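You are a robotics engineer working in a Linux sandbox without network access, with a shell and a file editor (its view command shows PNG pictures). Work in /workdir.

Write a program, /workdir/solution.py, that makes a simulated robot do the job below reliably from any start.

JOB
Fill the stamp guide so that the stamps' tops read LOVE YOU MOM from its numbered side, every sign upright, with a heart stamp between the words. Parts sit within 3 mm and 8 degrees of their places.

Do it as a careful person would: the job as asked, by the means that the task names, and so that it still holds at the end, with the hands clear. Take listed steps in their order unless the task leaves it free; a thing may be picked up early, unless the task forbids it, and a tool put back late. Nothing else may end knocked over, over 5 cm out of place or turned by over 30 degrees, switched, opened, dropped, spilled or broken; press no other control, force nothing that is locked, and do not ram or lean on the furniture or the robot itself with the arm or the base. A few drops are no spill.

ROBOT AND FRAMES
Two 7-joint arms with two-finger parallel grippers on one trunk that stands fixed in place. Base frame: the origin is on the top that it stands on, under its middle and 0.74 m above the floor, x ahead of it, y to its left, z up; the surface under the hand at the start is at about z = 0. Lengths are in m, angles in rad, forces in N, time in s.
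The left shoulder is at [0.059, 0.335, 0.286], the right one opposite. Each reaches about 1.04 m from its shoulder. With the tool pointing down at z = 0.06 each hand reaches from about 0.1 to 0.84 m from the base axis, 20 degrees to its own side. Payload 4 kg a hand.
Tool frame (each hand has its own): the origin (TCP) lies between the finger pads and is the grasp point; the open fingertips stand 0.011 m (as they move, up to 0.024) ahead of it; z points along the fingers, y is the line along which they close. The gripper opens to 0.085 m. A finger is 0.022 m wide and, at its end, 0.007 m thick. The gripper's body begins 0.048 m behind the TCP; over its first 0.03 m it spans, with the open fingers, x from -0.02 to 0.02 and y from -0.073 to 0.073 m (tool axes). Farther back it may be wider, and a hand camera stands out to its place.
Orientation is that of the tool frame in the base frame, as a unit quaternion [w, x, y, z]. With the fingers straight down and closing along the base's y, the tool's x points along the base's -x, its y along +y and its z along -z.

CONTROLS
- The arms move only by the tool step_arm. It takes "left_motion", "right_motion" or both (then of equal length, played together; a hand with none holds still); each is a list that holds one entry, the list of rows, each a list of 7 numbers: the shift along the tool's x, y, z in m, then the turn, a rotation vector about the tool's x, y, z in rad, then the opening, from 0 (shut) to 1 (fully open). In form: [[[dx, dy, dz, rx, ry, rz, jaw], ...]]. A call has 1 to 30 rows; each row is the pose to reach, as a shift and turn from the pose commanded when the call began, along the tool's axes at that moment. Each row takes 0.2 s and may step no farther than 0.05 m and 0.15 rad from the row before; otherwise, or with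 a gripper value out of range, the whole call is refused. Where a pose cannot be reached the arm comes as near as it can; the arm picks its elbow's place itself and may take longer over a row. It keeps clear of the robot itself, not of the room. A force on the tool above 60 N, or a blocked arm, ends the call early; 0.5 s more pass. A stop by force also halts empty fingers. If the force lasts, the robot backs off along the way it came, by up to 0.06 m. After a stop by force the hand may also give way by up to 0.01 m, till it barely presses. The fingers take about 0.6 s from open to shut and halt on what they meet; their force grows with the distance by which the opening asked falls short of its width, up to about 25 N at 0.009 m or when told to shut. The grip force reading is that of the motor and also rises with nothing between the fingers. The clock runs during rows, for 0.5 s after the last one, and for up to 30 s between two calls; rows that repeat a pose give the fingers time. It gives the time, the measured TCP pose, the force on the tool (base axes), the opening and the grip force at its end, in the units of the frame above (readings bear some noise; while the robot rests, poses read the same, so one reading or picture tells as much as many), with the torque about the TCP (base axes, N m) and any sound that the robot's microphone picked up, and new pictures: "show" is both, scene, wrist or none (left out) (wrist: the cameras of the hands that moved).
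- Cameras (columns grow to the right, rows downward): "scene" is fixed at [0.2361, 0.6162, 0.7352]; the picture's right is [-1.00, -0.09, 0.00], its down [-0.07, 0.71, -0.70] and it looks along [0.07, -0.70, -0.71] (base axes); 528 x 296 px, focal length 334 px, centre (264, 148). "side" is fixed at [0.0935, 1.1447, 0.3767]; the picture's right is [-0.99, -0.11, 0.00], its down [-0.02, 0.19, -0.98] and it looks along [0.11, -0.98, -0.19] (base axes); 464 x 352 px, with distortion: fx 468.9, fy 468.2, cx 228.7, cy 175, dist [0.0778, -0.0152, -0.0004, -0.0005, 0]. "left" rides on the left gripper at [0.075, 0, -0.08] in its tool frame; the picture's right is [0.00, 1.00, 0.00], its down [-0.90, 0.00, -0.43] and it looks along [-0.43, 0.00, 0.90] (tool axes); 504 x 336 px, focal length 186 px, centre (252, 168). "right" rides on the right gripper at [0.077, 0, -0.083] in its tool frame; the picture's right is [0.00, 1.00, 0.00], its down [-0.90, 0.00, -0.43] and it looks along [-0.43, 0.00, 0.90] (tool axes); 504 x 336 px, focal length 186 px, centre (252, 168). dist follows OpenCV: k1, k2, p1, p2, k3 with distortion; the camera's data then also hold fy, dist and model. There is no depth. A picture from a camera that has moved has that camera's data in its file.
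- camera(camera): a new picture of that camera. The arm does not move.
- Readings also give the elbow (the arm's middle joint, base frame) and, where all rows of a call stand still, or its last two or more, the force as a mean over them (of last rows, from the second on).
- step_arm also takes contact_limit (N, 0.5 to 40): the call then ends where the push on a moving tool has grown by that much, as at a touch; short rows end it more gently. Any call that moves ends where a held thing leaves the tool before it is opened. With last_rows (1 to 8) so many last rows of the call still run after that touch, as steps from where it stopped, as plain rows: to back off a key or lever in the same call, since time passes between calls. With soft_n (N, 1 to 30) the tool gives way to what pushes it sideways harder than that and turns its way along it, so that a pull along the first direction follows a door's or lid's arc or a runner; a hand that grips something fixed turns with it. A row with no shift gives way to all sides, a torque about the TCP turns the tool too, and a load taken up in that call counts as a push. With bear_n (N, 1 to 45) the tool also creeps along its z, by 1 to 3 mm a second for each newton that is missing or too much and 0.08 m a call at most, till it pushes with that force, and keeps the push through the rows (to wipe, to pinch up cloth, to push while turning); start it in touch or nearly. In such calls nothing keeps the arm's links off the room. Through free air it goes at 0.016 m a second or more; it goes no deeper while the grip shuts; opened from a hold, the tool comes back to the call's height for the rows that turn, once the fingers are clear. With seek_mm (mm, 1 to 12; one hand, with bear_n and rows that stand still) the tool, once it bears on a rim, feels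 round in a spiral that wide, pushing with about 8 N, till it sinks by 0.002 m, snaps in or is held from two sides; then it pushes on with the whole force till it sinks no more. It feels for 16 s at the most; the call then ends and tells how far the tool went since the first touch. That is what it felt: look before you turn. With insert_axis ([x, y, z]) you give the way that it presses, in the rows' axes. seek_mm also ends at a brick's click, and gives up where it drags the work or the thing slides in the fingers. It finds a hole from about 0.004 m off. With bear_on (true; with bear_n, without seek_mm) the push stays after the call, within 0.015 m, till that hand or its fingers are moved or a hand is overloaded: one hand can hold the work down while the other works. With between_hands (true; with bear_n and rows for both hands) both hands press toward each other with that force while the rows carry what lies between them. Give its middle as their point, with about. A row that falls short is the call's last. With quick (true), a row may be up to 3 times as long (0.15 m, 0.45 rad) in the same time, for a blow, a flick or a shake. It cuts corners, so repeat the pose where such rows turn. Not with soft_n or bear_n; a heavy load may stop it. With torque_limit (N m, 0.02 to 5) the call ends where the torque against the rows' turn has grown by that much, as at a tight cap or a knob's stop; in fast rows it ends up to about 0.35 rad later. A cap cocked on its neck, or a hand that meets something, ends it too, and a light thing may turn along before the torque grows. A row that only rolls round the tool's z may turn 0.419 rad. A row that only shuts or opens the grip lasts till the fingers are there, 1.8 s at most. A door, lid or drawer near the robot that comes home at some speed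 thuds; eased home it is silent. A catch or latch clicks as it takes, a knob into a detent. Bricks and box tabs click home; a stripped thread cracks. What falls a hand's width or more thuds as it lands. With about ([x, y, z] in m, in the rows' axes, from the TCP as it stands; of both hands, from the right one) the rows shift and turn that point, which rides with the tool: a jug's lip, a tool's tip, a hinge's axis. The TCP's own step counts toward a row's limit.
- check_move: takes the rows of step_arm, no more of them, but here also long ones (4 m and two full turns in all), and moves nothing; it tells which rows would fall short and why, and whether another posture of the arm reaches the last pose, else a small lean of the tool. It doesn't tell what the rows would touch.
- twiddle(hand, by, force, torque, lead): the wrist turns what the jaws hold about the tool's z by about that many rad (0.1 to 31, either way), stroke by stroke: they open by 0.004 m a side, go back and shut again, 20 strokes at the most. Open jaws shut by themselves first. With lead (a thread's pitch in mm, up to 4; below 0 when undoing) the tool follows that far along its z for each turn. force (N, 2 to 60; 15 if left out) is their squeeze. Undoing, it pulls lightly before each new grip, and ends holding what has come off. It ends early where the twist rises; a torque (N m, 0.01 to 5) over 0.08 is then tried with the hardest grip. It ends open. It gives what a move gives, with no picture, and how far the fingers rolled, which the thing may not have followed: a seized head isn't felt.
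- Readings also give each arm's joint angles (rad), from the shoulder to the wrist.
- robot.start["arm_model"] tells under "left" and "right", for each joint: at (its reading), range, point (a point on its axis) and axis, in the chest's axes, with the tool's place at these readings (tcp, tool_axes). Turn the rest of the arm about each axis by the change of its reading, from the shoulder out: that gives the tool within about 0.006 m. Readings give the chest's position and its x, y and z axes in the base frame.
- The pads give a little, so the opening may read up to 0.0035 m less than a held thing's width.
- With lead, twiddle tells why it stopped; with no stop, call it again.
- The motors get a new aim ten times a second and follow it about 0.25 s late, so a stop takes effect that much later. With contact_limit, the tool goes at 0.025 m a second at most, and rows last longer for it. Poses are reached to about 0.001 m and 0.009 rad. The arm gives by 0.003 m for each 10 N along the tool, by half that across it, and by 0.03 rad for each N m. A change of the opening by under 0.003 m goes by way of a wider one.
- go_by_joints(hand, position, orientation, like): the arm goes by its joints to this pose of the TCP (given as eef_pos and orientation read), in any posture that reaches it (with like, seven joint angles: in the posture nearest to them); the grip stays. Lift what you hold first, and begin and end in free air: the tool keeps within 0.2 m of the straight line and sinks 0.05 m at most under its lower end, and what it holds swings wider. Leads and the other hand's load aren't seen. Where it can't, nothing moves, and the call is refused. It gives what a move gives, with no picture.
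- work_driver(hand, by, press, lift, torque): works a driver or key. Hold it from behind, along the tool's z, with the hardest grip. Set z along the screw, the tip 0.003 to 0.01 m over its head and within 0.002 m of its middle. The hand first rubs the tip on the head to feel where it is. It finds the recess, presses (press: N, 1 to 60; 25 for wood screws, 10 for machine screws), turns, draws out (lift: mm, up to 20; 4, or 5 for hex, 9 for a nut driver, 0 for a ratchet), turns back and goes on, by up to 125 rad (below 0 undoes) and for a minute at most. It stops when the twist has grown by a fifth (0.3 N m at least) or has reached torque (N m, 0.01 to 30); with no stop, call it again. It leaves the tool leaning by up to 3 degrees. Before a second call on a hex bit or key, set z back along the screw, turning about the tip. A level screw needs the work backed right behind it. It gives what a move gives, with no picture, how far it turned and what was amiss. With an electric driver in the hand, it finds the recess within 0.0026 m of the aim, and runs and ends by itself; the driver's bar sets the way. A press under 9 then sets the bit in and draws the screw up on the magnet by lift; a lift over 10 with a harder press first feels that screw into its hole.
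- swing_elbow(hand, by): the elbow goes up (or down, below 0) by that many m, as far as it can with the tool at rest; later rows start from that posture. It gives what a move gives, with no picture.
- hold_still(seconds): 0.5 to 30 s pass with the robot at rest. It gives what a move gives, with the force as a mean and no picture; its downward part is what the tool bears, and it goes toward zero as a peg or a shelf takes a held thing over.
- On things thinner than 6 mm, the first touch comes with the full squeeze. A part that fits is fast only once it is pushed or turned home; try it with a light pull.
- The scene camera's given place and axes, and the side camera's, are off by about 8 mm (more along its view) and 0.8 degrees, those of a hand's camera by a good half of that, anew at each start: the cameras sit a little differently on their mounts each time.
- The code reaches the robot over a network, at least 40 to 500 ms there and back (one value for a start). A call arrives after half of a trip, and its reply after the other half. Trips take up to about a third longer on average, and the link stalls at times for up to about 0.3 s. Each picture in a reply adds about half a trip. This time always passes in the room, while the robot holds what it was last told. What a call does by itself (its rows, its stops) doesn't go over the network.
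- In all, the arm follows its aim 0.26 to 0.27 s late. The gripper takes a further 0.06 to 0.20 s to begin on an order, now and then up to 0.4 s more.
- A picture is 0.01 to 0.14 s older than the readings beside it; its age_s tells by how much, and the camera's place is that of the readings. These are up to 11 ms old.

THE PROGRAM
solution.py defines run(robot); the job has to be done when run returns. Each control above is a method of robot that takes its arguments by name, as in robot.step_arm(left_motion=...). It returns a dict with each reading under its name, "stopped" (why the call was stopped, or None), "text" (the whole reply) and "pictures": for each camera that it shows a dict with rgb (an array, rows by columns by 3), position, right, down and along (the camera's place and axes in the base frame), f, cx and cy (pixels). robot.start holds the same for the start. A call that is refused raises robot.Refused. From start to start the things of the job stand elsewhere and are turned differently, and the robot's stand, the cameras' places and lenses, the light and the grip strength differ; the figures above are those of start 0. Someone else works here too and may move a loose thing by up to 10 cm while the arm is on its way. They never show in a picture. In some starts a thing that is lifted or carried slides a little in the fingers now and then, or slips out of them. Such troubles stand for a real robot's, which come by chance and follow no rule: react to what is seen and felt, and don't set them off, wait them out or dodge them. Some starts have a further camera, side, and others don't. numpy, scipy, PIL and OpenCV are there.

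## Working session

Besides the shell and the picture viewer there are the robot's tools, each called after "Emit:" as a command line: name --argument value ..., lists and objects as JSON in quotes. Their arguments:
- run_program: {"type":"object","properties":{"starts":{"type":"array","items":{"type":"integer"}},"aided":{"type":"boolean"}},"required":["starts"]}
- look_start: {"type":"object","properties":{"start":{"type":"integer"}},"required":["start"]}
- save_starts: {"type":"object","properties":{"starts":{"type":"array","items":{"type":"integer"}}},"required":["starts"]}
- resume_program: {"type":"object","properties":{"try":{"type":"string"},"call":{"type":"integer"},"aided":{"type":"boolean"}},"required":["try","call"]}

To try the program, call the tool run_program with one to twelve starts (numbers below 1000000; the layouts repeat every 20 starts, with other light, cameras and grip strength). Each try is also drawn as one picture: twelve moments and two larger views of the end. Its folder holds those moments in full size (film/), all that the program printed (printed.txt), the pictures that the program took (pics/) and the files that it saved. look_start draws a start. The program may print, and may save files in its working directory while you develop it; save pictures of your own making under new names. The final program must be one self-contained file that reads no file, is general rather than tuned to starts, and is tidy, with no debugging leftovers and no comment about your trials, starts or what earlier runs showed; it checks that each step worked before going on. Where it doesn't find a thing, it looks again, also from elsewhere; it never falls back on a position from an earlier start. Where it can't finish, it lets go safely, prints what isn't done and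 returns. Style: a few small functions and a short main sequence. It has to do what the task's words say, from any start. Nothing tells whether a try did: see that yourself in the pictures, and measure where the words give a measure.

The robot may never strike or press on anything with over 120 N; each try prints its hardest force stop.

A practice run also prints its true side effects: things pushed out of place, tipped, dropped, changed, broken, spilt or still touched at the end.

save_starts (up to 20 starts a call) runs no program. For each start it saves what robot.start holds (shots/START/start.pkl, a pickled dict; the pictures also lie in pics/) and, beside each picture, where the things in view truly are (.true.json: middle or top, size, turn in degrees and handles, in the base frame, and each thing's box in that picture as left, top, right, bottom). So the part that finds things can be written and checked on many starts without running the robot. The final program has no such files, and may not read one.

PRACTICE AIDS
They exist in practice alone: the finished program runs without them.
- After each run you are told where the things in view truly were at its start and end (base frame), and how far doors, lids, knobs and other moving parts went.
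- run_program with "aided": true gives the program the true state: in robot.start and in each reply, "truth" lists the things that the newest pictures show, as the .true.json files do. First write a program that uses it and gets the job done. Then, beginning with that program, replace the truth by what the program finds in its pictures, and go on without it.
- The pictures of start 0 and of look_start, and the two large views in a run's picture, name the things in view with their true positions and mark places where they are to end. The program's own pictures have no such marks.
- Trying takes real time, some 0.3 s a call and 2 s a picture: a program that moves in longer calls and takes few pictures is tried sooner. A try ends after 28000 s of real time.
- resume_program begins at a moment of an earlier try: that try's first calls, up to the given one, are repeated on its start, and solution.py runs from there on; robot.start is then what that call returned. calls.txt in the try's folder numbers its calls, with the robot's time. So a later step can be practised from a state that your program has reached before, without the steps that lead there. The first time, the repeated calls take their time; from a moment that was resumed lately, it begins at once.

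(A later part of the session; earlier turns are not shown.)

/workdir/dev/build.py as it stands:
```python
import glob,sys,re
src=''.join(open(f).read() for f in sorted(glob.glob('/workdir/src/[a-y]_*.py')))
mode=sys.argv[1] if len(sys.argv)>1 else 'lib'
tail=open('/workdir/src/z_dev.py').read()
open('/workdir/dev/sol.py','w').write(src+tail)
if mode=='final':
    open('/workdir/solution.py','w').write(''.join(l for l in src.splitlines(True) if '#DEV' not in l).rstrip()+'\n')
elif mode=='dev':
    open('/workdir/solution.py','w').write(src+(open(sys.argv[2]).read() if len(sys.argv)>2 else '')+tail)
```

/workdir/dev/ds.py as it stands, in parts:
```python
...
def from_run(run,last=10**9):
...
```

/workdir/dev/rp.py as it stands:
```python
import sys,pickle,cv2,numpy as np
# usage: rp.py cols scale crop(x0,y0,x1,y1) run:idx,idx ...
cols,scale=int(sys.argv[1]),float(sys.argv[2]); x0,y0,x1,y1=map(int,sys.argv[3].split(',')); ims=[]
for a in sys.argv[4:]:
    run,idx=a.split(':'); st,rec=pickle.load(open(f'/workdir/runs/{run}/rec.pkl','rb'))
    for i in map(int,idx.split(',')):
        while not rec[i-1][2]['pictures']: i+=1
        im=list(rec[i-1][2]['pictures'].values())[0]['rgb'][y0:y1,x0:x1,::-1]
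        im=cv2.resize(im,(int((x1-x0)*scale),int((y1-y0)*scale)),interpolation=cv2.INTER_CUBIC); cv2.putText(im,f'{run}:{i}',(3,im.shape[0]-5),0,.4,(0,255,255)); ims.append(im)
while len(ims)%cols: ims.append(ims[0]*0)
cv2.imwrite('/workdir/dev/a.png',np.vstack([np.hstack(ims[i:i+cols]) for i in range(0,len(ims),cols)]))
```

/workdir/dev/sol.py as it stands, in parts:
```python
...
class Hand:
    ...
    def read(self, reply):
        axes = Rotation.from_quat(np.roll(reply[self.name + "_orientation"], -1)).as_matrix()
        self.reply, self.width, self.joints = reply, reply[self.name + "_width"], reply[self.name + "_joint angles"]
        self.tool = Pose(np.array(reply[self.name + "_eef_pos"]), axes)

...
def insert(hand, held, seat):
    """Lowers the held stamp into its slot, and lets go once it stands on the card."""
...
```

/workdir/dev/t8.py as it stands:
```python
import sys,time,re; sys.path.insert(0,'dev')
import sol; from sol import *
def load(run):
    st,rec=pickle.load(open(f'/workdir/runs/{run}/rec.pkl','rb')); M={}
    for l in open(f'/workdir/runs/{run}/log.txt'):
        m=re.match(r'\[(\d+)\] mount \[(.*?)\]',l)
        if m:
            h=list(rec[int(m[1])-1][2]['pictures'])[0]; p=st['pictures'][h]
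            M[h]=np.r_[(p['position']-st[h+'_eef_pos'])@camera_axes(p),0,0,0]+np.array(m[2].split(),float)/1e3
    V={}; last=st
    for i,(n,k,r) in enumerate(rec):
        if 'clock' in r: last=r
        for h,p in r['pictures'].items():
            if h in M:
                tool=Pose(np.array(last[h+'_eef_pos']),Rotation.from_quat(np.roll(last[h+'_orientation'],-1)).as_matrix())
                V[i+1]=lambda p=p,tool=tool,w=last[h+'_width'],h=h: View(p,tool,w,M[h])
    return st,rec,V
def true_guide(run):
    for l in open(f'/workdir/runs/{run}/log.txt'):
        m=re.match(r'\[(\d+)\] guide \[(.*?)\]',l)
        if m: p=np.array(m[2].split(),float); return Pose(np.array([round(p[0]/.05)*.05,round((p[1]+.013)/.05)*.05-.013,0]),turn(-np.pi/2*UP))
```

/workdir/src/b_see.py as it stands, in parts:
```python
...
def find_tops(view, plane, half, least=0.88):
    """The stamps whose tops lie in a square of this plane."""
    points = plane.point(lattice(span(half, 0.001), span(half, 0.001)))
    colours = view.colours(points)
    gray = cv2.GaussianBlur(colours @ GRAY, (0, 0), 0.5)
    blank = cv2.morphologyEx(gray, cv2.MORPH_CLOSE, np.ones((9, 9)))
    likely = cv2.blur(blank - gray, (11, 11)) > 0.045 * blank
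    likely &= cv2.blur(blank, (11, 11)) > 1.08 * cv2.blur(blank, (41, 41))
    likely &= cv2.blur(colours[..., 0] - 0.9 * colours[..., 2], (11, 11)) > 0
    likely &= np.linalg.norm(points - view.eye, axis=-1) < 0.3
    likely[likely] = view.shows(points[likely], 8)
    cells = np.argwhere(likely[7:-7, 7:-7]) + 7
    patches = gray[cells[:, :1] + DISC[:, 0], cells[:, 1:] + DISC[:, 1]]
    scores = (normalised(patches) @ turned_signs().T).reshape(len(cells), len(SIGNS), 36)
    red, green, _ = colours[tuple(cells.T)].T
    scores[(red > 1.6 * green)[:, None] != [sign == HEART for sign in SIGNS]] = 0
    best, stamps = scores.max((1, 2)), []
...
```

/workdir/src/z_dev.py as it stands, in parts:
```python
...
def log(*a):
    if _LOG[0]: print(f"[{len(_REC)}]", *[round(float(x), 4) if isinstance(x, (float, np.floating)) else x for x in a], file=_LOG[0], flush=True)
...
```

Emit:
run_program --starts '[0,1,2,4]' --aided true

```text
start 0: the program ran to its end; ended at 624 s after 281 calls; force stops 0; side effects: none; picture: runs/008_start0/film.png
truly, at the start (base frame, m): letter stamp middle [0.38, 0.177, 0.027], turned 90.0 degrees; letter stamp middle [0.26, -0.203, 0.027], turned -87.0 degrees; letter stamp middle [0.38, 0.287, 0.027], turned 83.0 degrees; letter stamp middle [0.38, -0.203, 0.027], turned -84.0 degrees; heart stamp middle [0.32, 0.177, 0.027], turned -90.0 degrees; letter stamp middle [0.38, -0.313, 0.027], turned -174.0 degrees; letter stamp middle [0.246, 0.29, 0.027], turned 100.0 degrees; letter stamp middle [0.26, -0.313, 0.027], turned -6.0 degrees; heart stamp middle [0.38, 0.232, 0.027], turned -90.0 degrees; letter stamp middle [0.32, -0.258, 0.027], turned -3.0 degrees; letter stamp middle [0.32, 0.232, 0.027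], turned 85.0 degrees; letter stamp middle [0.26, 0.177, 0.027], turned 6.0 degrees; letter t stamp middle [0.38, -0.258, 0.027], turned 3.0 degrees; letter r stamp middle [0.32, -0.203, 0.027], turned 172.0 degrees; letter n stamp middle [0.32, 0.287, 0.027], turned -82.0 degrees; letter a stamp middle [0.26, 0.232, 0.027], turned 83.0 degrees
truly, at the end (base frame, m): letter stamp middle [0.3, 0.098, 0.039], turned -90.0 degrees; letter stamp middle [0.3, -0.023, 0.039], turned -90.0 degrees; letter stamp middle [0.3, 0.057, 0.039], turned -90.0 degrees; letter stamp middle [0.3, 0.037, 0.039], turned -91.0 degrees; heart stamp middle [0.299, 0.017, 0.039], turned -90.0 degrees; letter stamp middle [0.3, -0.002, 0.039], turned -90.0 degrees; letter stamp middle [0.3, -0.103, 0.039], turned -90.0 degrees; letter stamp middle [0.3, -0.043, 0.039], turned -90.0 degrees; heart stamp middle [0.299, -0.062, 0.039], turned -90.0 degrees; letter stamp middle [0.3, -0.083, 0.039], turned -90.0 degrees; letter stamp middle [0.3, 0.077, 0.039], turned -90.0 degrees; letter stamp middle [0.3, -0.122, 0.039], turned -90.0 degrees; letter s stamp middle [0.32, -0.313, 0.027], turned -97.0 degrees; letter t stamp middle [0.38, -0.258, 0.027], turned 3.0 degrees; letter n stamp middle [0.32, 0.287, 0.027], turned -82.0 degrees; pink t-shirt middle [0.276, 0.527, 0.032], its own corners (two of the hem, then the upper outer ends) [[0.19, 0.512, 0.002], [0.268, 0.531, 0.001], [0.324, 0.428, 0.001], [0.219, 0.6, 0.001]], the middle of its top edge [0.365, 0.499, 0.002], 20% lying open

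start 1: the program ran to its end; ended at 663 s after 324 calls; force stops 0; side effects: none; picture: runs/008_start1/film.png
truly, at the start (base frame, m): letter stamp middle [0.38, 0.277, 0.027], turned 90.0 degrees; letter stamp middle [0.26, -0.103, 0.027], turned -87.0 degrees; letter stamp middle [0.38, 0.387, 0.027], turned 83.0 degrees; letter stamp middle [0.38, -0.103, 0.027], turned -84.0 degrees; heart stamp middle [0.32, 0.277, 0.027], turned -90.0 degrees; letter stamp middle [0.38, -0.213, 0.027], turned -174.0 degrees; letter stamp middle [0.267, 0.379, 0.027], turned -93.0 degrees; letter stamp middle [0.273, -0.231, 0.027], turned -98.0 degrees; heart stamp middle [0.391, 0.322, 0.027], turned 64.0 degrees; letter stamp middle [0.32, -0.158, 0.027], turned -3.0 degrees; letter stamp middle [0.302, 0.324, 0.027], turned 128.0 degrees; letter stamp middle [0.26, 0.277, 0.027], turned 6.0 degrees; letter r stamp middle [0.32, -0.103, 0.027], turned 172.0 degrees; letter t stamp middle [0.38, -0.158, 0.027], turned 3.0 degrees; letter d stamp middle [0.26, -0.158, 0.027], turned 89.0 degrees; letter s stamp middle [0.32, -0.213, 0.027], turned -97.0 degrees
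truly, at the end (base frame, m): letter stamp middle [0.3, 0.197, 0.039], turned -90.0 degrees; letter stamp middle [0.3, 0.077, 0.039], turned -90.0 degrees; letter stamp middle [0.3, 0.157, 0.039], turned -90.0 degrees; letter stamp middle [0.3, 0.137, 0.039], turned -90.0 degrees; heart stamp middle [0.3, 0.117, 0.039], turned -90.0 degrees; letter stamp middle [0.3, 0.097, 0.039], turned -90.0 degrees; letter stamp middle [0.3, -0.003, 0.039], turned -90.0 degrees; letter stamp middle [0.3, 0.057, 0.039], turned -90.0 degrees; heart stamp middle [0.3, 0.037, 0.039], turned -90.0 degrees; letter stamp middle [0.3, 0.017, 0.039], turned -90.0 degrees; letter stamp middle [0.3, 0.177, 0.039], turned -90.0 degrees; letter stamp middle [0.3, -0.023, 0.039], turned -90.0 degrees; letter n stamp middle [0.32, 0.387, 0.027], turned -82.0 degrees; letter a stamp middle [0.26, 0.332, 0.027], turned 83.0 degrees; letter s stamp middle [0.32, -0.213, 0.027], turned -97.0 degrees; letter t stamp middle [0.38, -0.158, 0.027], turned 3.0 degrees

start 2: the program ran to its end; ended at 665 s after 310 calls; force stops 0; side effects: none; picture: runs/008_start2/film.png
truly, at the start (base frame, m): letter stamp middle [0.43, 0.227, 0.027], turned 90.0 degrees; letter stamp middle [0.31, -0.153, 0.027], turned -87.0 degrees; letter stamp middle [0.43, 0.337, 0.027], turned 83.0 degrees; letter stamp middle [0.43, -0.153, 0.027], turned -84.0 degrees; heart stamp middle [0.378, 0.241, 0.027], turned -50.0 degrees; letter stamp middle [0.43, -0.263, 0.027], turned -174.0 degrees; letter stamp middle [0.31, 0.337, 0.027], turned 100.0 degrees; letter stamp middle [0.31, -0.263, 0.027], turned -6.0 degrees; heart stamp middle [0.43, 0.282, 0.027], turned -90.0 degrees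; letter stamp middle [0.37, -0.208, 0.027], turned -3.0 degrees; letter stamp middle [0.37, 0.282, 0.027], turned 85.0 degrees; letter stamp middle [0.298, 0.238, 0.027], turned -177.0 degrees; letter r stamp middle [0.37, -0.153, 0.027], turned 172.0 degrees; letter t stamp middle [0.43, -0.208, 0.027], turned 3.0 degrees; letter d stamp middle [0.31, -0.208, 0.027], turned 89.0 degrees; letter s stamp middle [0.37, -0.263, 0.027], turned -97.0 degrees
truly, at the end (base frame, m): letter stamp middle [0.35, 0.147, 0.039], turned -90.0 degrees; letter stamp middle [0.35, 0.028, 0.039], turned -90.0 degrees; letter stamp middle [0.35, 0.107, 0.039], turned -90.0 degrees; letter stamp middle [0.35, 0.087, 0.039], turned -90.0 degrees; heart stamp middle [0.35, 0.067, 0.039], turned -90.0 degrees; letter stamp middle [0.35, 0.047, 0.039], turned -90.0 degrees; letter stamp middle [0.35, -0.052, 0.039], turned -90.0 degrees; letter stamp middle [0.35, 0.007, 0.039], turned -90.0 degrees; heart stamp middle [0.35, -0.013, 0.039], turned -90.0 degrees; letter stamp middle [0.35, -0.032, 0.039], turned -90.0 degrees; letter stamp middle [0.35, 0.127, 0.039], turned -90.0 degrees; letter stamp middle [0.35, -0.073, 0.039], turned -89.0 degrees; letter n stamp middle [0.37, 0.337, 0.027], turned -82.0 degrees; letter s stamp middle [0.37, -0.263, 0.027], turned -97.0 degrees; letter a stamp middle [0.31, 0.282, 0.027], turned 83.0 degrees; letter t stamp middle [0.43, -0.208, 0.027], turned 3.0 degrees

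start 4: the program ran to its end; ended at 552 s after 239 calls; force stops 0; side effects: none; picture: runs/008_start4/film.png
truly, at the start (base frame, m): letter stamp middle [0.43, 0.177, 0.027], turned 90.0 degrees; letter stamp middle [0.311, -0.185, 0.027], turned -90.0 degrees; letter stamp middle [0.43, 0.287, 0.027], turned 83.0 degrees; letter stamp middle [0.43, -0.203, 0.027], turned -84.0 degrees; heart stamp middle [0.37, 0.177, 0.027], turned -90.0 degrees; letter stamp middle [0.43, -0.313, 0.027], turned -174.0 degrees; letter stamp middle [0.31, 0.287, 0.027], turned 100.0 degrees; letter stamp middle [0.31, -0.313, 0.027], turned -6.0 degrees; heart stamp middle [0.412, 0.251, 0.027], turned -100.0 degrees; letter stamp middle [0.37, -0.258, 0.027], turned -3.0 degrees; letter stamp middle [0.372, 0.244, 0.027], turned -47.0 degrees; letter stamp middle [0.31, 0.177, 0.027], turned 6.0 degrees; letter n stamp middle [0.37, 0.287, 0.027], turned -82.0 degrees; letter a stamp middle [0.31, 0.232, 0.027], turned 83.0 degrees; letter r stamp middle [0.37, -0.203, 0.027], turned 172.0 degrees; letter t stamp middle [0.43, -0.258, 0.027], turned 3.0 degrees
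truly, at the end (base frame, m): letter stamp middle [0.35, 0.097, 0.039], turned -90.0 degrees; letter stamp middle [0.35, -0.022, 0.039], turned -90.0 degrees; letter stamp middle [0.35, 0.057, 0.039], turned -90.0 degrees; letter stamp middle [0.35, 0.037, 0.039], turned -90.0 degrees; heart stamp middle [0.35, 0.017, 0.039], turned -90.0 degrees; letter stamp middle [0.35, -0.003, 0.039], turned -89.0 degrees; letter stamp middle [0.35, -0.102, 0.039], turned -90.0 degrees; letter stamp middle [0.35, -0.043, 0.039], turned -91.0 degrees; heart stamp middle [0.35, -0.063, 0.039], turned -90.0 degrees; letter stamp middle [0.35, -0.083, 0.039], turned -90.0 degrees; letter stamp middle [0.35, 0.077, 0.039], turned -90.0 degrees; letter stamp middle [0.35, -0.122, 0.039], turned -90.0 degrees; letter s stamp middle [0.37, -0.313, 0.027], turned -97.0 degrees; letter n stamp middle [0.37, 0.287, 0.027], turned -82.0 degrees; letter t stamp middle [0.43, -0.258, 0.027], turned 3.0 degrees; pink t-shirt middle [0.326, 0.527, 0.032], its own corners (two of the hem, then the upper outer ends) [[0.24, 0.512, 0.002], [0.318, 0.531, 0.001], [0.374, 0.428, 0.001], [0.269, 0.6, 0.001]], the middle of its top edge [0.415, 0.499, 0.002], 20% lying open
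```

```bash
cd /workdir; cat > dev/sm.py <<'E'
import sys,glob,re,numpy as np
for f in sorted(sum((glob.glob(f'/workdir/runs/{a}*/log.txt') for a in sys.argv[1:]),[])):
    L=open(f).read().split('\n'); g=lambda k:[l for l in L if f'] {k}' in l]
    H=np.array([[float(x) for x in re.findall(r'-?\d+\.\d*',l)] for l in g('HELD')]).reshape(-1,7)
    print('==',f.split('/')[-2],'picks',len(g('PICK')),'ins',len(g('INS')),'seek',len(g('SEEK')),'held max',abs(H[:,[0,1,4,5]]).max(0,initial=0),'min match',H[:,6].min(initial=1),g('cpu')[-1:] , (g('survey') or [''])[-1])
    for i,l in enumerate(L):
        if re.search('TROUBLE|FORGET|Error|out of reach|left the tool|go_by|stray|thud|sound|click',l): print('  ',re.sub(r'see .*?FORGET','FORGET',l)[:200])
E
python3 dev/sm.py 008
```

```text
== 008_start0 picks 15 ins 12 seek 1 held max [0.4818 0.5853 5.4    1.7   ] min match 0.9427 ['[281] cpu 53.9803'] [280] survey 18 TRDSM*MO*EYVOUOALN
== 008_start1 picks 18 ins 12 seek 0 held max [0.6741 0.4404 4.7    1.4   ] min match 0.9577 ['[324] cpu 66.8011'] [323] survey 18 TRDS*MOM*VYEOOUALN
   [160] TROUBLE a stamp is no longer where it was
   [179] TROUBLE a stamp is no longer where it was
== 008_start2 picks 15 ins 12 seek 0 held max [2.7686 0.2524 3.2    1.    ] min match 0.9712 ['[310] cpu 77.7185'] [309] survey 18 RTDS*UMMO*OYVEOLNA
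   [78]   ## step_arm stopped in row 12 (left hand): the held thing left the tool; the commanded pose is now the measured one []
   [78] TROUBLE stopped in row 12 (left hand): the held thing left the tool; the commanded pose is now the measured one
   [132] TROUBLE the stamp has slid in the fingers
   [202]   ## step_arm stopped in row 19 (right hand): the held thing left the tool; the commanded pose is now the measured one []
   [202] TROUBLE stopped in row 19 (right hand): the held thing left the tool; the commanded pose is now the measured one
== 008_start4 picks 12 ins 12 seek 2 held max [0.8069 0.1861 2.9    1.1   ] min match 0.9467 ['[239] cpu 56.5847'] [238] survey 18 TRSD*MOM*VYUOEOLAN
```

View /workdir/runs/008_start1/film.png

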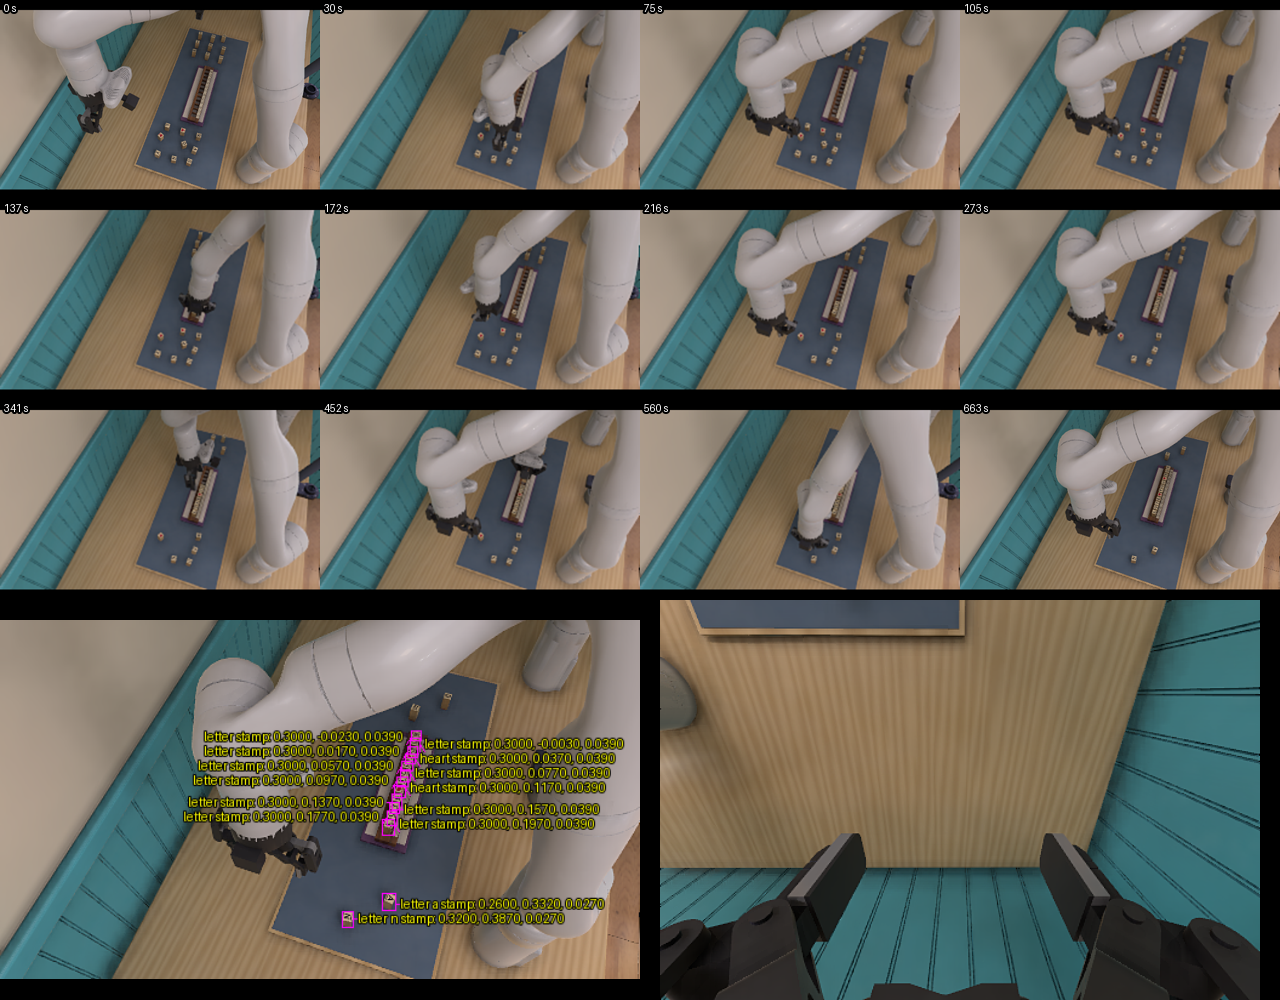

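```bash
cd /workdir && f(){ sed -n "/^\[$2\]/,/^\[$3\]/p" runs/$1/log.txt | grep -v "$4" | cut -c1-170; echo; }; f 008_start1 156 200 "  mv"; f 008_start2 72 79 xx;  f 008_start2 80 100 "  mv"; f 008_start2 124 137 xx;  f 008_start2 195 203 xx; f 008_start2 204 222 "  mv"; python3 dev/rp.py 4 2 132,96,372,296 008_start1:160,179,198 008_start2:132
```

```text
[157]   see *100 Y99 V97 E98 O99NEW[0.3   0.077 0.058]
[157] PICK U [ 0.273  -0.2313  0.046 ] -97.0686 right open 0.03 lean [ 0.02  0.17 -0.    3.02] goal [ 0.3696 -0.2231  0.046 ]
[160]   see M98 S99
[160] TROUBLE a stamp is no longer where it was
[165] guide [0.3003 0.0869 0.    ] -90.0301 len 0.02 res 0.04
[167]   see *100 A98 N99 M96 O99
[169]   see A98 V98 E98 O99 L98
[171]   see *100 Y100 V99 O99 O99 E98
[174]   see D98 M97 R98
[176]   see T98 R98 S98 U98NEW[ 0.273 -0.231  0.046] D98 M97
[176] survey 18 TRSUDM*YVOOEAL*NMO
[176] PICK U [ 0.273  -0.2312  0.046 ] -97.6123 right open 0.03 lean [ 0.02  0.17 -0.    3.01] goal [ 0.3702 -0.2231  0.046 ]
[179]   see M98 S99
[179] TROUBLE a stamp is no longer where it was
[184] guide [0.3004 0.0866 0.    ] -90.0474 len 0.08 res 0.1
[186]   see *100 A98 N98 M97 O98
[188]   see E99 A98 V99 O99 L99
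[190]   see *100 Y99 V99 O99 O99 E97
[193]   see D97 R98 M97
[195]   see R98 U98NEW[ 0.273 -0.231  0.046] T99 M97 S98 D98
[195] survey 18 RUTMSD*YVOOEAL*NMO
[195] PICK U [ 0.2732 -0.2312  0.046 ] -97.2364 right open 0.03 lean [ 0.02  0.17 -0.    3.02] goal [ 0.3702 -0.2234  0.046 ]
[198]   see S98 M98 U98NEW[ 0.273 -0.231  0.046]

[72]   mv l 172.8 [0.4298 0.34   0.1113] e [-0.1  0.1 -0.7] ly [-0.    0.   -1.69] w 0.0299 F [0.0, 0.1, 0.1] q [ 0.28  0.45  0.41  2.05 -0.28  0.7  -1.14]
[73]   mv l 174.0 [0.4292 0.3402 0.0816] e [-0.7  0.3  0.1] ly [ 0.01 -0.   -1.69] w 0.0299 F [0.3, 0.1, -0.2] q [ 0.25  0.51  0.38  2.09 -0.32  0.6  -1.1 ]
[74]   mv l 175.1 [0.4294 0.3403 0.0821] e [-0.3  0.3  0.6] ly [ 0.01 -0.   -1.69] w 0.0299 F [-1.0, 0.1, -0.4] q [ 0.25  0.51  0.38  2.09 -0.32  0.6  -1.1 ]
[74]   see *99 O99 V99NEW[0.43  0.337 0.046]
[75]   mv l 177.8 [0.4303 0.3393 0.0512] e [ 0.3 -0.3 -0.3] ly [-0.    0.   -1.67] w 0.0299 F [0.5, 0.1, -0.3] q [ 0.21  0.58  0.33  2.1  -0.37  0.52 -1.07]
[76]   mv l 179.1 [0.4302 0.3393 0.0512] e [ 0.1 -0.2 -0.2] ly [-0.    0.   -1.67] w 0.0158 F [0.1, -0.8, 0.3] q [ 0.21  0.58  0.33  2.1  -0.37  0.52 -1.07]
[77]   mv l 181.2 [0.4299 0.34   0.1119] e [-0.2  0.6 -0.1] ly [-0.    0.   -1.67] w 0.0158 F [0.4, -0.9, 0.9] q [ 0.28  0.45  0.42  2.05 -0.28  0.7  -1.15]
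[78]   ## step_arm stopped in row 12 (left hand): the held thing left the tool; the commanded pose is now the measured one []
[78]   mv l 184.0 [0.451  0.2206 0.1127] e [ 94.  114.8   0.7] ly [ 0.   -0.   -2.96] w 0.0003 F [-0.7, -0.9, 0.8] q [ 0.31  0.49  0.06  1.93 -0.04  0.72 -0.42]
[78] TROUBLE stopped in row 12 (left hand): the held thing left the tool; the commanded pose is now the measured one
[79]   mv l 187.5 [0.439  0.4005 0.2411] e [-1.   0.5  1.1] ly [-0.   -0.    1.57] w 0.0003 F [-0.2, -0.8, -0.2] q [-0.38  0.26 -0.24  1.78  0.07  1.1   1.69]

[82] guide [0.3499 0.0371 0.    ] -89.7687 len 0.64 res 0.08
[84]   see *100 *100 A98 N98 V99NEW[0.466 0.283 0.046] O98 M98
[86]   see A98 *100 L98 O99
[88]   see O99
[91]   see R97 M96 D97
[93]   see R97 D98 O98 T99 E98 Y98 M96 U98 S96
[93] survey 18 RDOTEYMUSOA*L*NVOM
[94] PICK V [0.4655 0.2834 0.046 ] 45.2098 left open 0.03 lean [ 0.   -0.    0.   -2.35] goal [0.3496 0.1071 0.058 ]
[97]   see V98NEW[0.465 0.283 0.046]

[124]   mv r 284.6 [ 0.4402 -0.4004  0.243 ] e [ 0.2 -0.4  3. ] ly [ 0.   -0.   -1.57] w 0.0261 F [0.0, -0.2, -0.9] q [ 0.09  0.25  0.35  1.79 -0.1   1.11  1.87]
[124] PICK * [0.3776 0.241  0.046 ] -50.0334 left open 0.03 lean [ 0.   -0.    0.    2.27] goal [0.3497 0.0671 0.058 ]
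[125]   mv l 286.8 [0.3783 0.2405 0.1116] e [-0.9  1.4 -0.4] ly [ 0.   -0.    2.27] w 0.0299 F [0.3, 0.0, 0.6] q [ 0.13  0.38 -0.18  2.16  0.12  0.61  0.47]
[126]   mv l 288.1 [0.3778 0.239  0.0814] e [-1.4 -0.1 -0.1] ly [-0.   -0.    2.27] w 0.0299 F [-0.2, -0.1, 0.4] q [ 0.15  0.45 -0.16  2.2   0.15  0.5   0.44]
[127]   mv l 289.2 [0.3778 0.2395 0.0816] e [-1.   0.4  0.1] ly [ 0.   -0.    2.27] w 0.0299 F [0.8, -0.2, 0.3] q [ 0.15  0.45 -0.16  2.2   0.15  0.5   0.44]
[127]   see *100NEW[0.378 0.241 0.046] *100 V98 L99 O99
[128]   mv l 291.6 [0.3786 0.2404 0.0511] e [-0.7  1.  -0.4] ly [-0.   -0.    2.28] w 0.0299 F [-0.5, -0.1, -0.1] q [ 0.17  0.53 -0.13  2.22  0.17  0.4   0.42]
[129]   mv l 293.1 [0.3789 0.2397 0.051 ] e [-0.2 -0.  -0.4] ly [-0.   -0.    2.28] w 0.016 F [-0.5, -0.7, -0.1] q [ 0.18  0.53 -0.13  2.22  0.17  0.4   0.42]
[130]   mv l 295.2 [0.3785 0.2396 0.1121] e [-0.5 -0.1  0.1] ly [-0.   -0.    2.28] w 0.016 F [0.5, 0.3, -0.2] q [ 0.13  0.38 -0.19  2.16  0.12  0.61  0.46]
[131]   mv l 298.9 [0.351  0.0646 0.1135] e [ 1.3 -0.5  1.5] ly [0.   0.   1.57] w 0.016 F [0.6, -0.9, -1.3] q [ 0.46  0.5  -0.38  1.95  0.27  0.74  0.57]
[132]   mv l 299.9 [0.3512 0.0647 0.113 ] e [ 1.1 -0.2  0.5] ly [0.   0.   1.57] w 0.016 F [0.0, -0.4, 0.1] q [ 0.46  0.51 -0.38  1.95  0.27  0.74  0.57]
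[132] HELD [ 2.7686 -0.2524  0.    ] [ 0.  -1.4  1. ] 0.9896
[132] TROUBLE the stamp has slid in the fingers
[133]   mv l 302.0 [0.4415 0.0674 0.1113] e [ 1.8 -0.1 -0.7] ly [0.   0.01 1.58] w 0.016 F [0.1, 0.7, 0.3] q [ 0.36  0.63 -0.36  1.72  0.28  0.85  0.72]
[134]   ## step_arm stopped in row 3 (left hand): the force on the tool changed by as much as was asked; the commanded pose now lies on the row's line, as far along as th
[134]   mv l 305.4 [0.4401 0.0684 0.0535] e [-0.2  0.9 27. ] ly [0.   0.   1.57] w 0.016 F [-1.4, -0.1, 0.8] q [ 0.39  0.72 -0.32  1.77  0.33  0.7   0.68]
[135]   mv l 306.7 [0.4407 0.0676 0.0534] e [ 0.6 -0.8 -0.1] ly [0.01 0.   1.57] w 0.0321 F [1.0, -0.6, 0.0] q [ 0.39  0.73 -0.32  1.77  0.33  0.71  0.68]
[136]   mv l 308.3 [0.4408 0.0672 0.1117] e [ 0.5 -1.  -0.3] ly [0.   0.   1.57] w 0.0321 F [-1.2, 0.0, -0.3] q [ 0.36  0.63 -0.37  1.72  0.28  0.85  0.71]
[137]   mv l 311.4 [0.4391 0.4001 0.2386] e [-0.9  0.1 -1.4] ly [-0.   -0.    1.57] w 0.0321 F [0.2, -0.2, -0.2] q [-0.45  0.28 -0.34  1.78  0.1   1.1   1.65]

[195]   mv r 424.1 [0.3506 0.0239 0.1116] e [ 0.7 -0.5 -0.4] ly [ 0.   -0.   -1.57] w 0.026 F [0.2, -0.4, 0.5] q [ 0.9   0.58  0.02  1.75 -0.01  0.81  0.7 ]
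[195]   see *100 E99 Y99 O99NEW[0.35  0.028 0.058] V99 O99
[195] PICK U [ 0.3101 -0.2626  0.046 ] -5.4047 right open 0.03 lean [ 0.   -0.    0.    3.05] goal [0.3501 0.0071 0.058 ]
[196]   mv r 428.3 [ 0.3132 -0.2625  0.1131] e [0.6 0.3 1.1] ly [0.   0.   3.05] w 0.0299 F [0.0, 0.1, 0.7] q [ 0.69  0.26  0.53  2.38 -0.25  0.56 -0.05]
[197]   mv r 429.6 [ 0.3131 -0.2628  0.0825] e [0.5 0.  1. ] ly [0.   0.01 3.05] w 0.0299 F [0.9, 0.7, 0.3] q [ 0.6   0.36  0.44  2.41 -0.37  0.43  0.06]
[198]   mv r 430.6 [ 0.3133 -0.2626  0.0829] e [0.6 0.2 1.1] ly [0.   0.   3.05] w 0.0299 F [0.3, 0.3, 0.5] q [ 0.6   0.36  0.44  2.41 -0.37  0.43  0.06]
[198]   see R99 M98 S98 U98NEW[ 0.31  -0.263  0.046]
[199]   mv r 433.2 [ 0.3123 -0.2639  0.0517] e [-0.1 -0.9  0.2] ly [0.   0.01 3.04] w 0.0299 F [-0.7, 0.1, 0.4] q [ 0.49  0.46  0.32  2.44 -0.48  0.3   0.15]
[200]   mv r 434.5 [ 0.3124 -0.2638  0.0517] e [-0.  -0.5  0.1] ly [0.   0.   3.04] w 0.0156 F [0.2, -0.3, -0.2] q [ 0.49  0.46  0.32  2.44 -0.48  0.3   0.15]
[201]   mv r 436.9 [ 0.3126 -0.2631  0.1118] e [ 0.2  0.3 -0.2] ly [0.   0.01 3.04] w 0.0156 F [-0.1, 0.0, 1.0] q [ 0.69  0.27  0.52  2.38 -0.26  0.55 -0.06]
[202]   ## step_arm stopped in row 19 (right hand): the held thing left the tool; the commanded pose is now the measured one []
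[202]   mv r 441.1 [0.3176 0.0002 0.1104] e [-32.5  -4.4  -1.6] ly [-0.   -0.    1.72] w 0.0 F [-0.4, 0.6, -0.4] q [ 1.44  0.61  0.78  1.91 -0.56  0.86 -1.79]
[202] TROUBLE stopped in row 19 (right hand): the held thing left the tool; the commanded pose is now the measured one
[203]   mv r 446.4 [ 0.4375 -0.3891  0.239 ] e [0.5 1.2 0.4] ly [ 0.   -0.   -1.64] w 0.0 F [0.0, 0.4, -0.4] q [ 0.25  0.26  0.51  1.82 -0.14  1.1   1.82]

[207] guide [0.3499 0.0374 0.    ] -89.7557 len 0.54 res 0.08
[209]   see N99 *100 M97 O98 A98
[211]   see *100 L99 V99 E99 O99
[213]   see U99NEW[ 0.26  -0.045  0.046] *100 Y98 O99 V99 O99 E97
[216]   see U99 R97 D99 M94
[218]   see T98 R98 D98 S97 M97
[218] survey 18 TRDSMU*YOVOELN*MOA
[218] PICK U [ 0.2605 -0.0441  0.046 ] -61.3959 right open 0.03 lean [ 0.   -0.    0.   -1.07] goal [0.3501 0.0074 0.058 ]
[221]   see *100 Y99 U99NEW[ 0.26  -0.045  0.046] O98
```

View /workdir/dev/a.png

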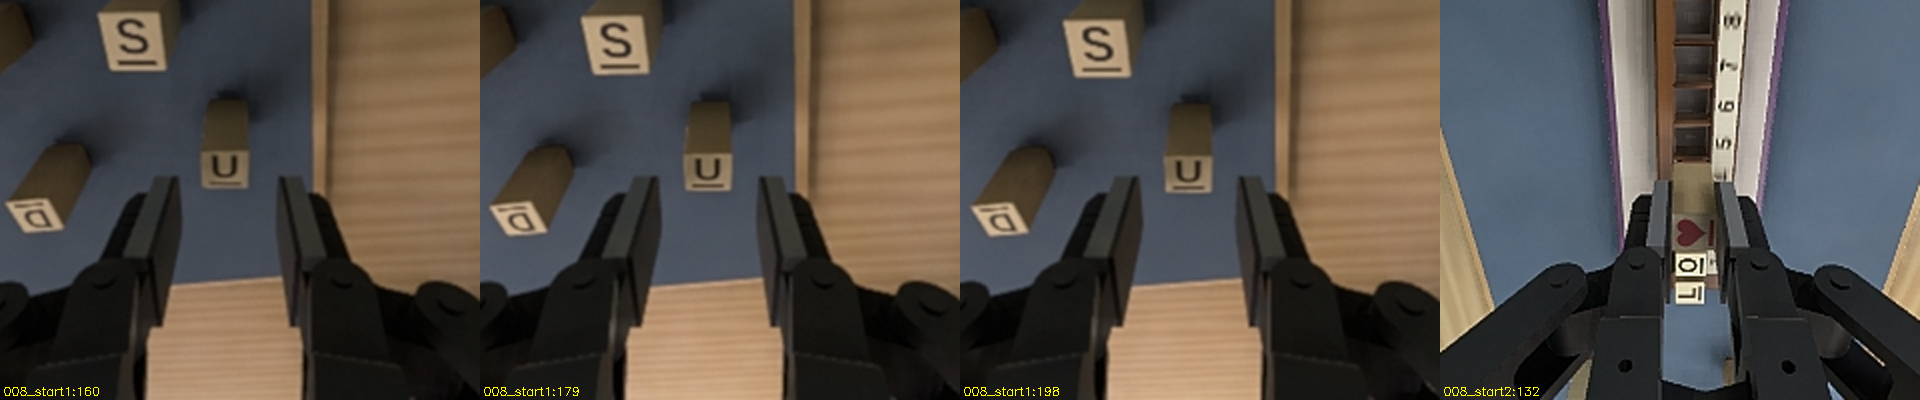

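```bash
cd /workdir && export OMP_NUM_THREADS=1 OPENBLAS_NUM_THREADS=1 && python3 - <<'E'
import sys; sys.path.insert(0,'dev'); from ed import sub
sub('b_see.py','''    likely &= cv2.blur(blank, (11, 11)) > 1.08 * cv2.blur(blank, (41, 41))
''','')
E
python3 dev/build.py dev; cat > dev/ds2.py <<'E'
from ds import *
D=pickle.load(open('data/ds.pkl','rb'))
for run in sys.argv[1:]: D=[d for d in D if not d['name'].startswith(run+':')]+from_run(run)
pickle.dump(D,open('data/ds.pkl','wb')); print(len(D))
E
python3 dev/ds2.py 008_start1 008_start4;  time python3 dev/ev.py 1 12 | head -30
```

```text
393
Still running in the background as job /tmp/bash_jobs.1000/d933b44132ba (pid 2604).
```

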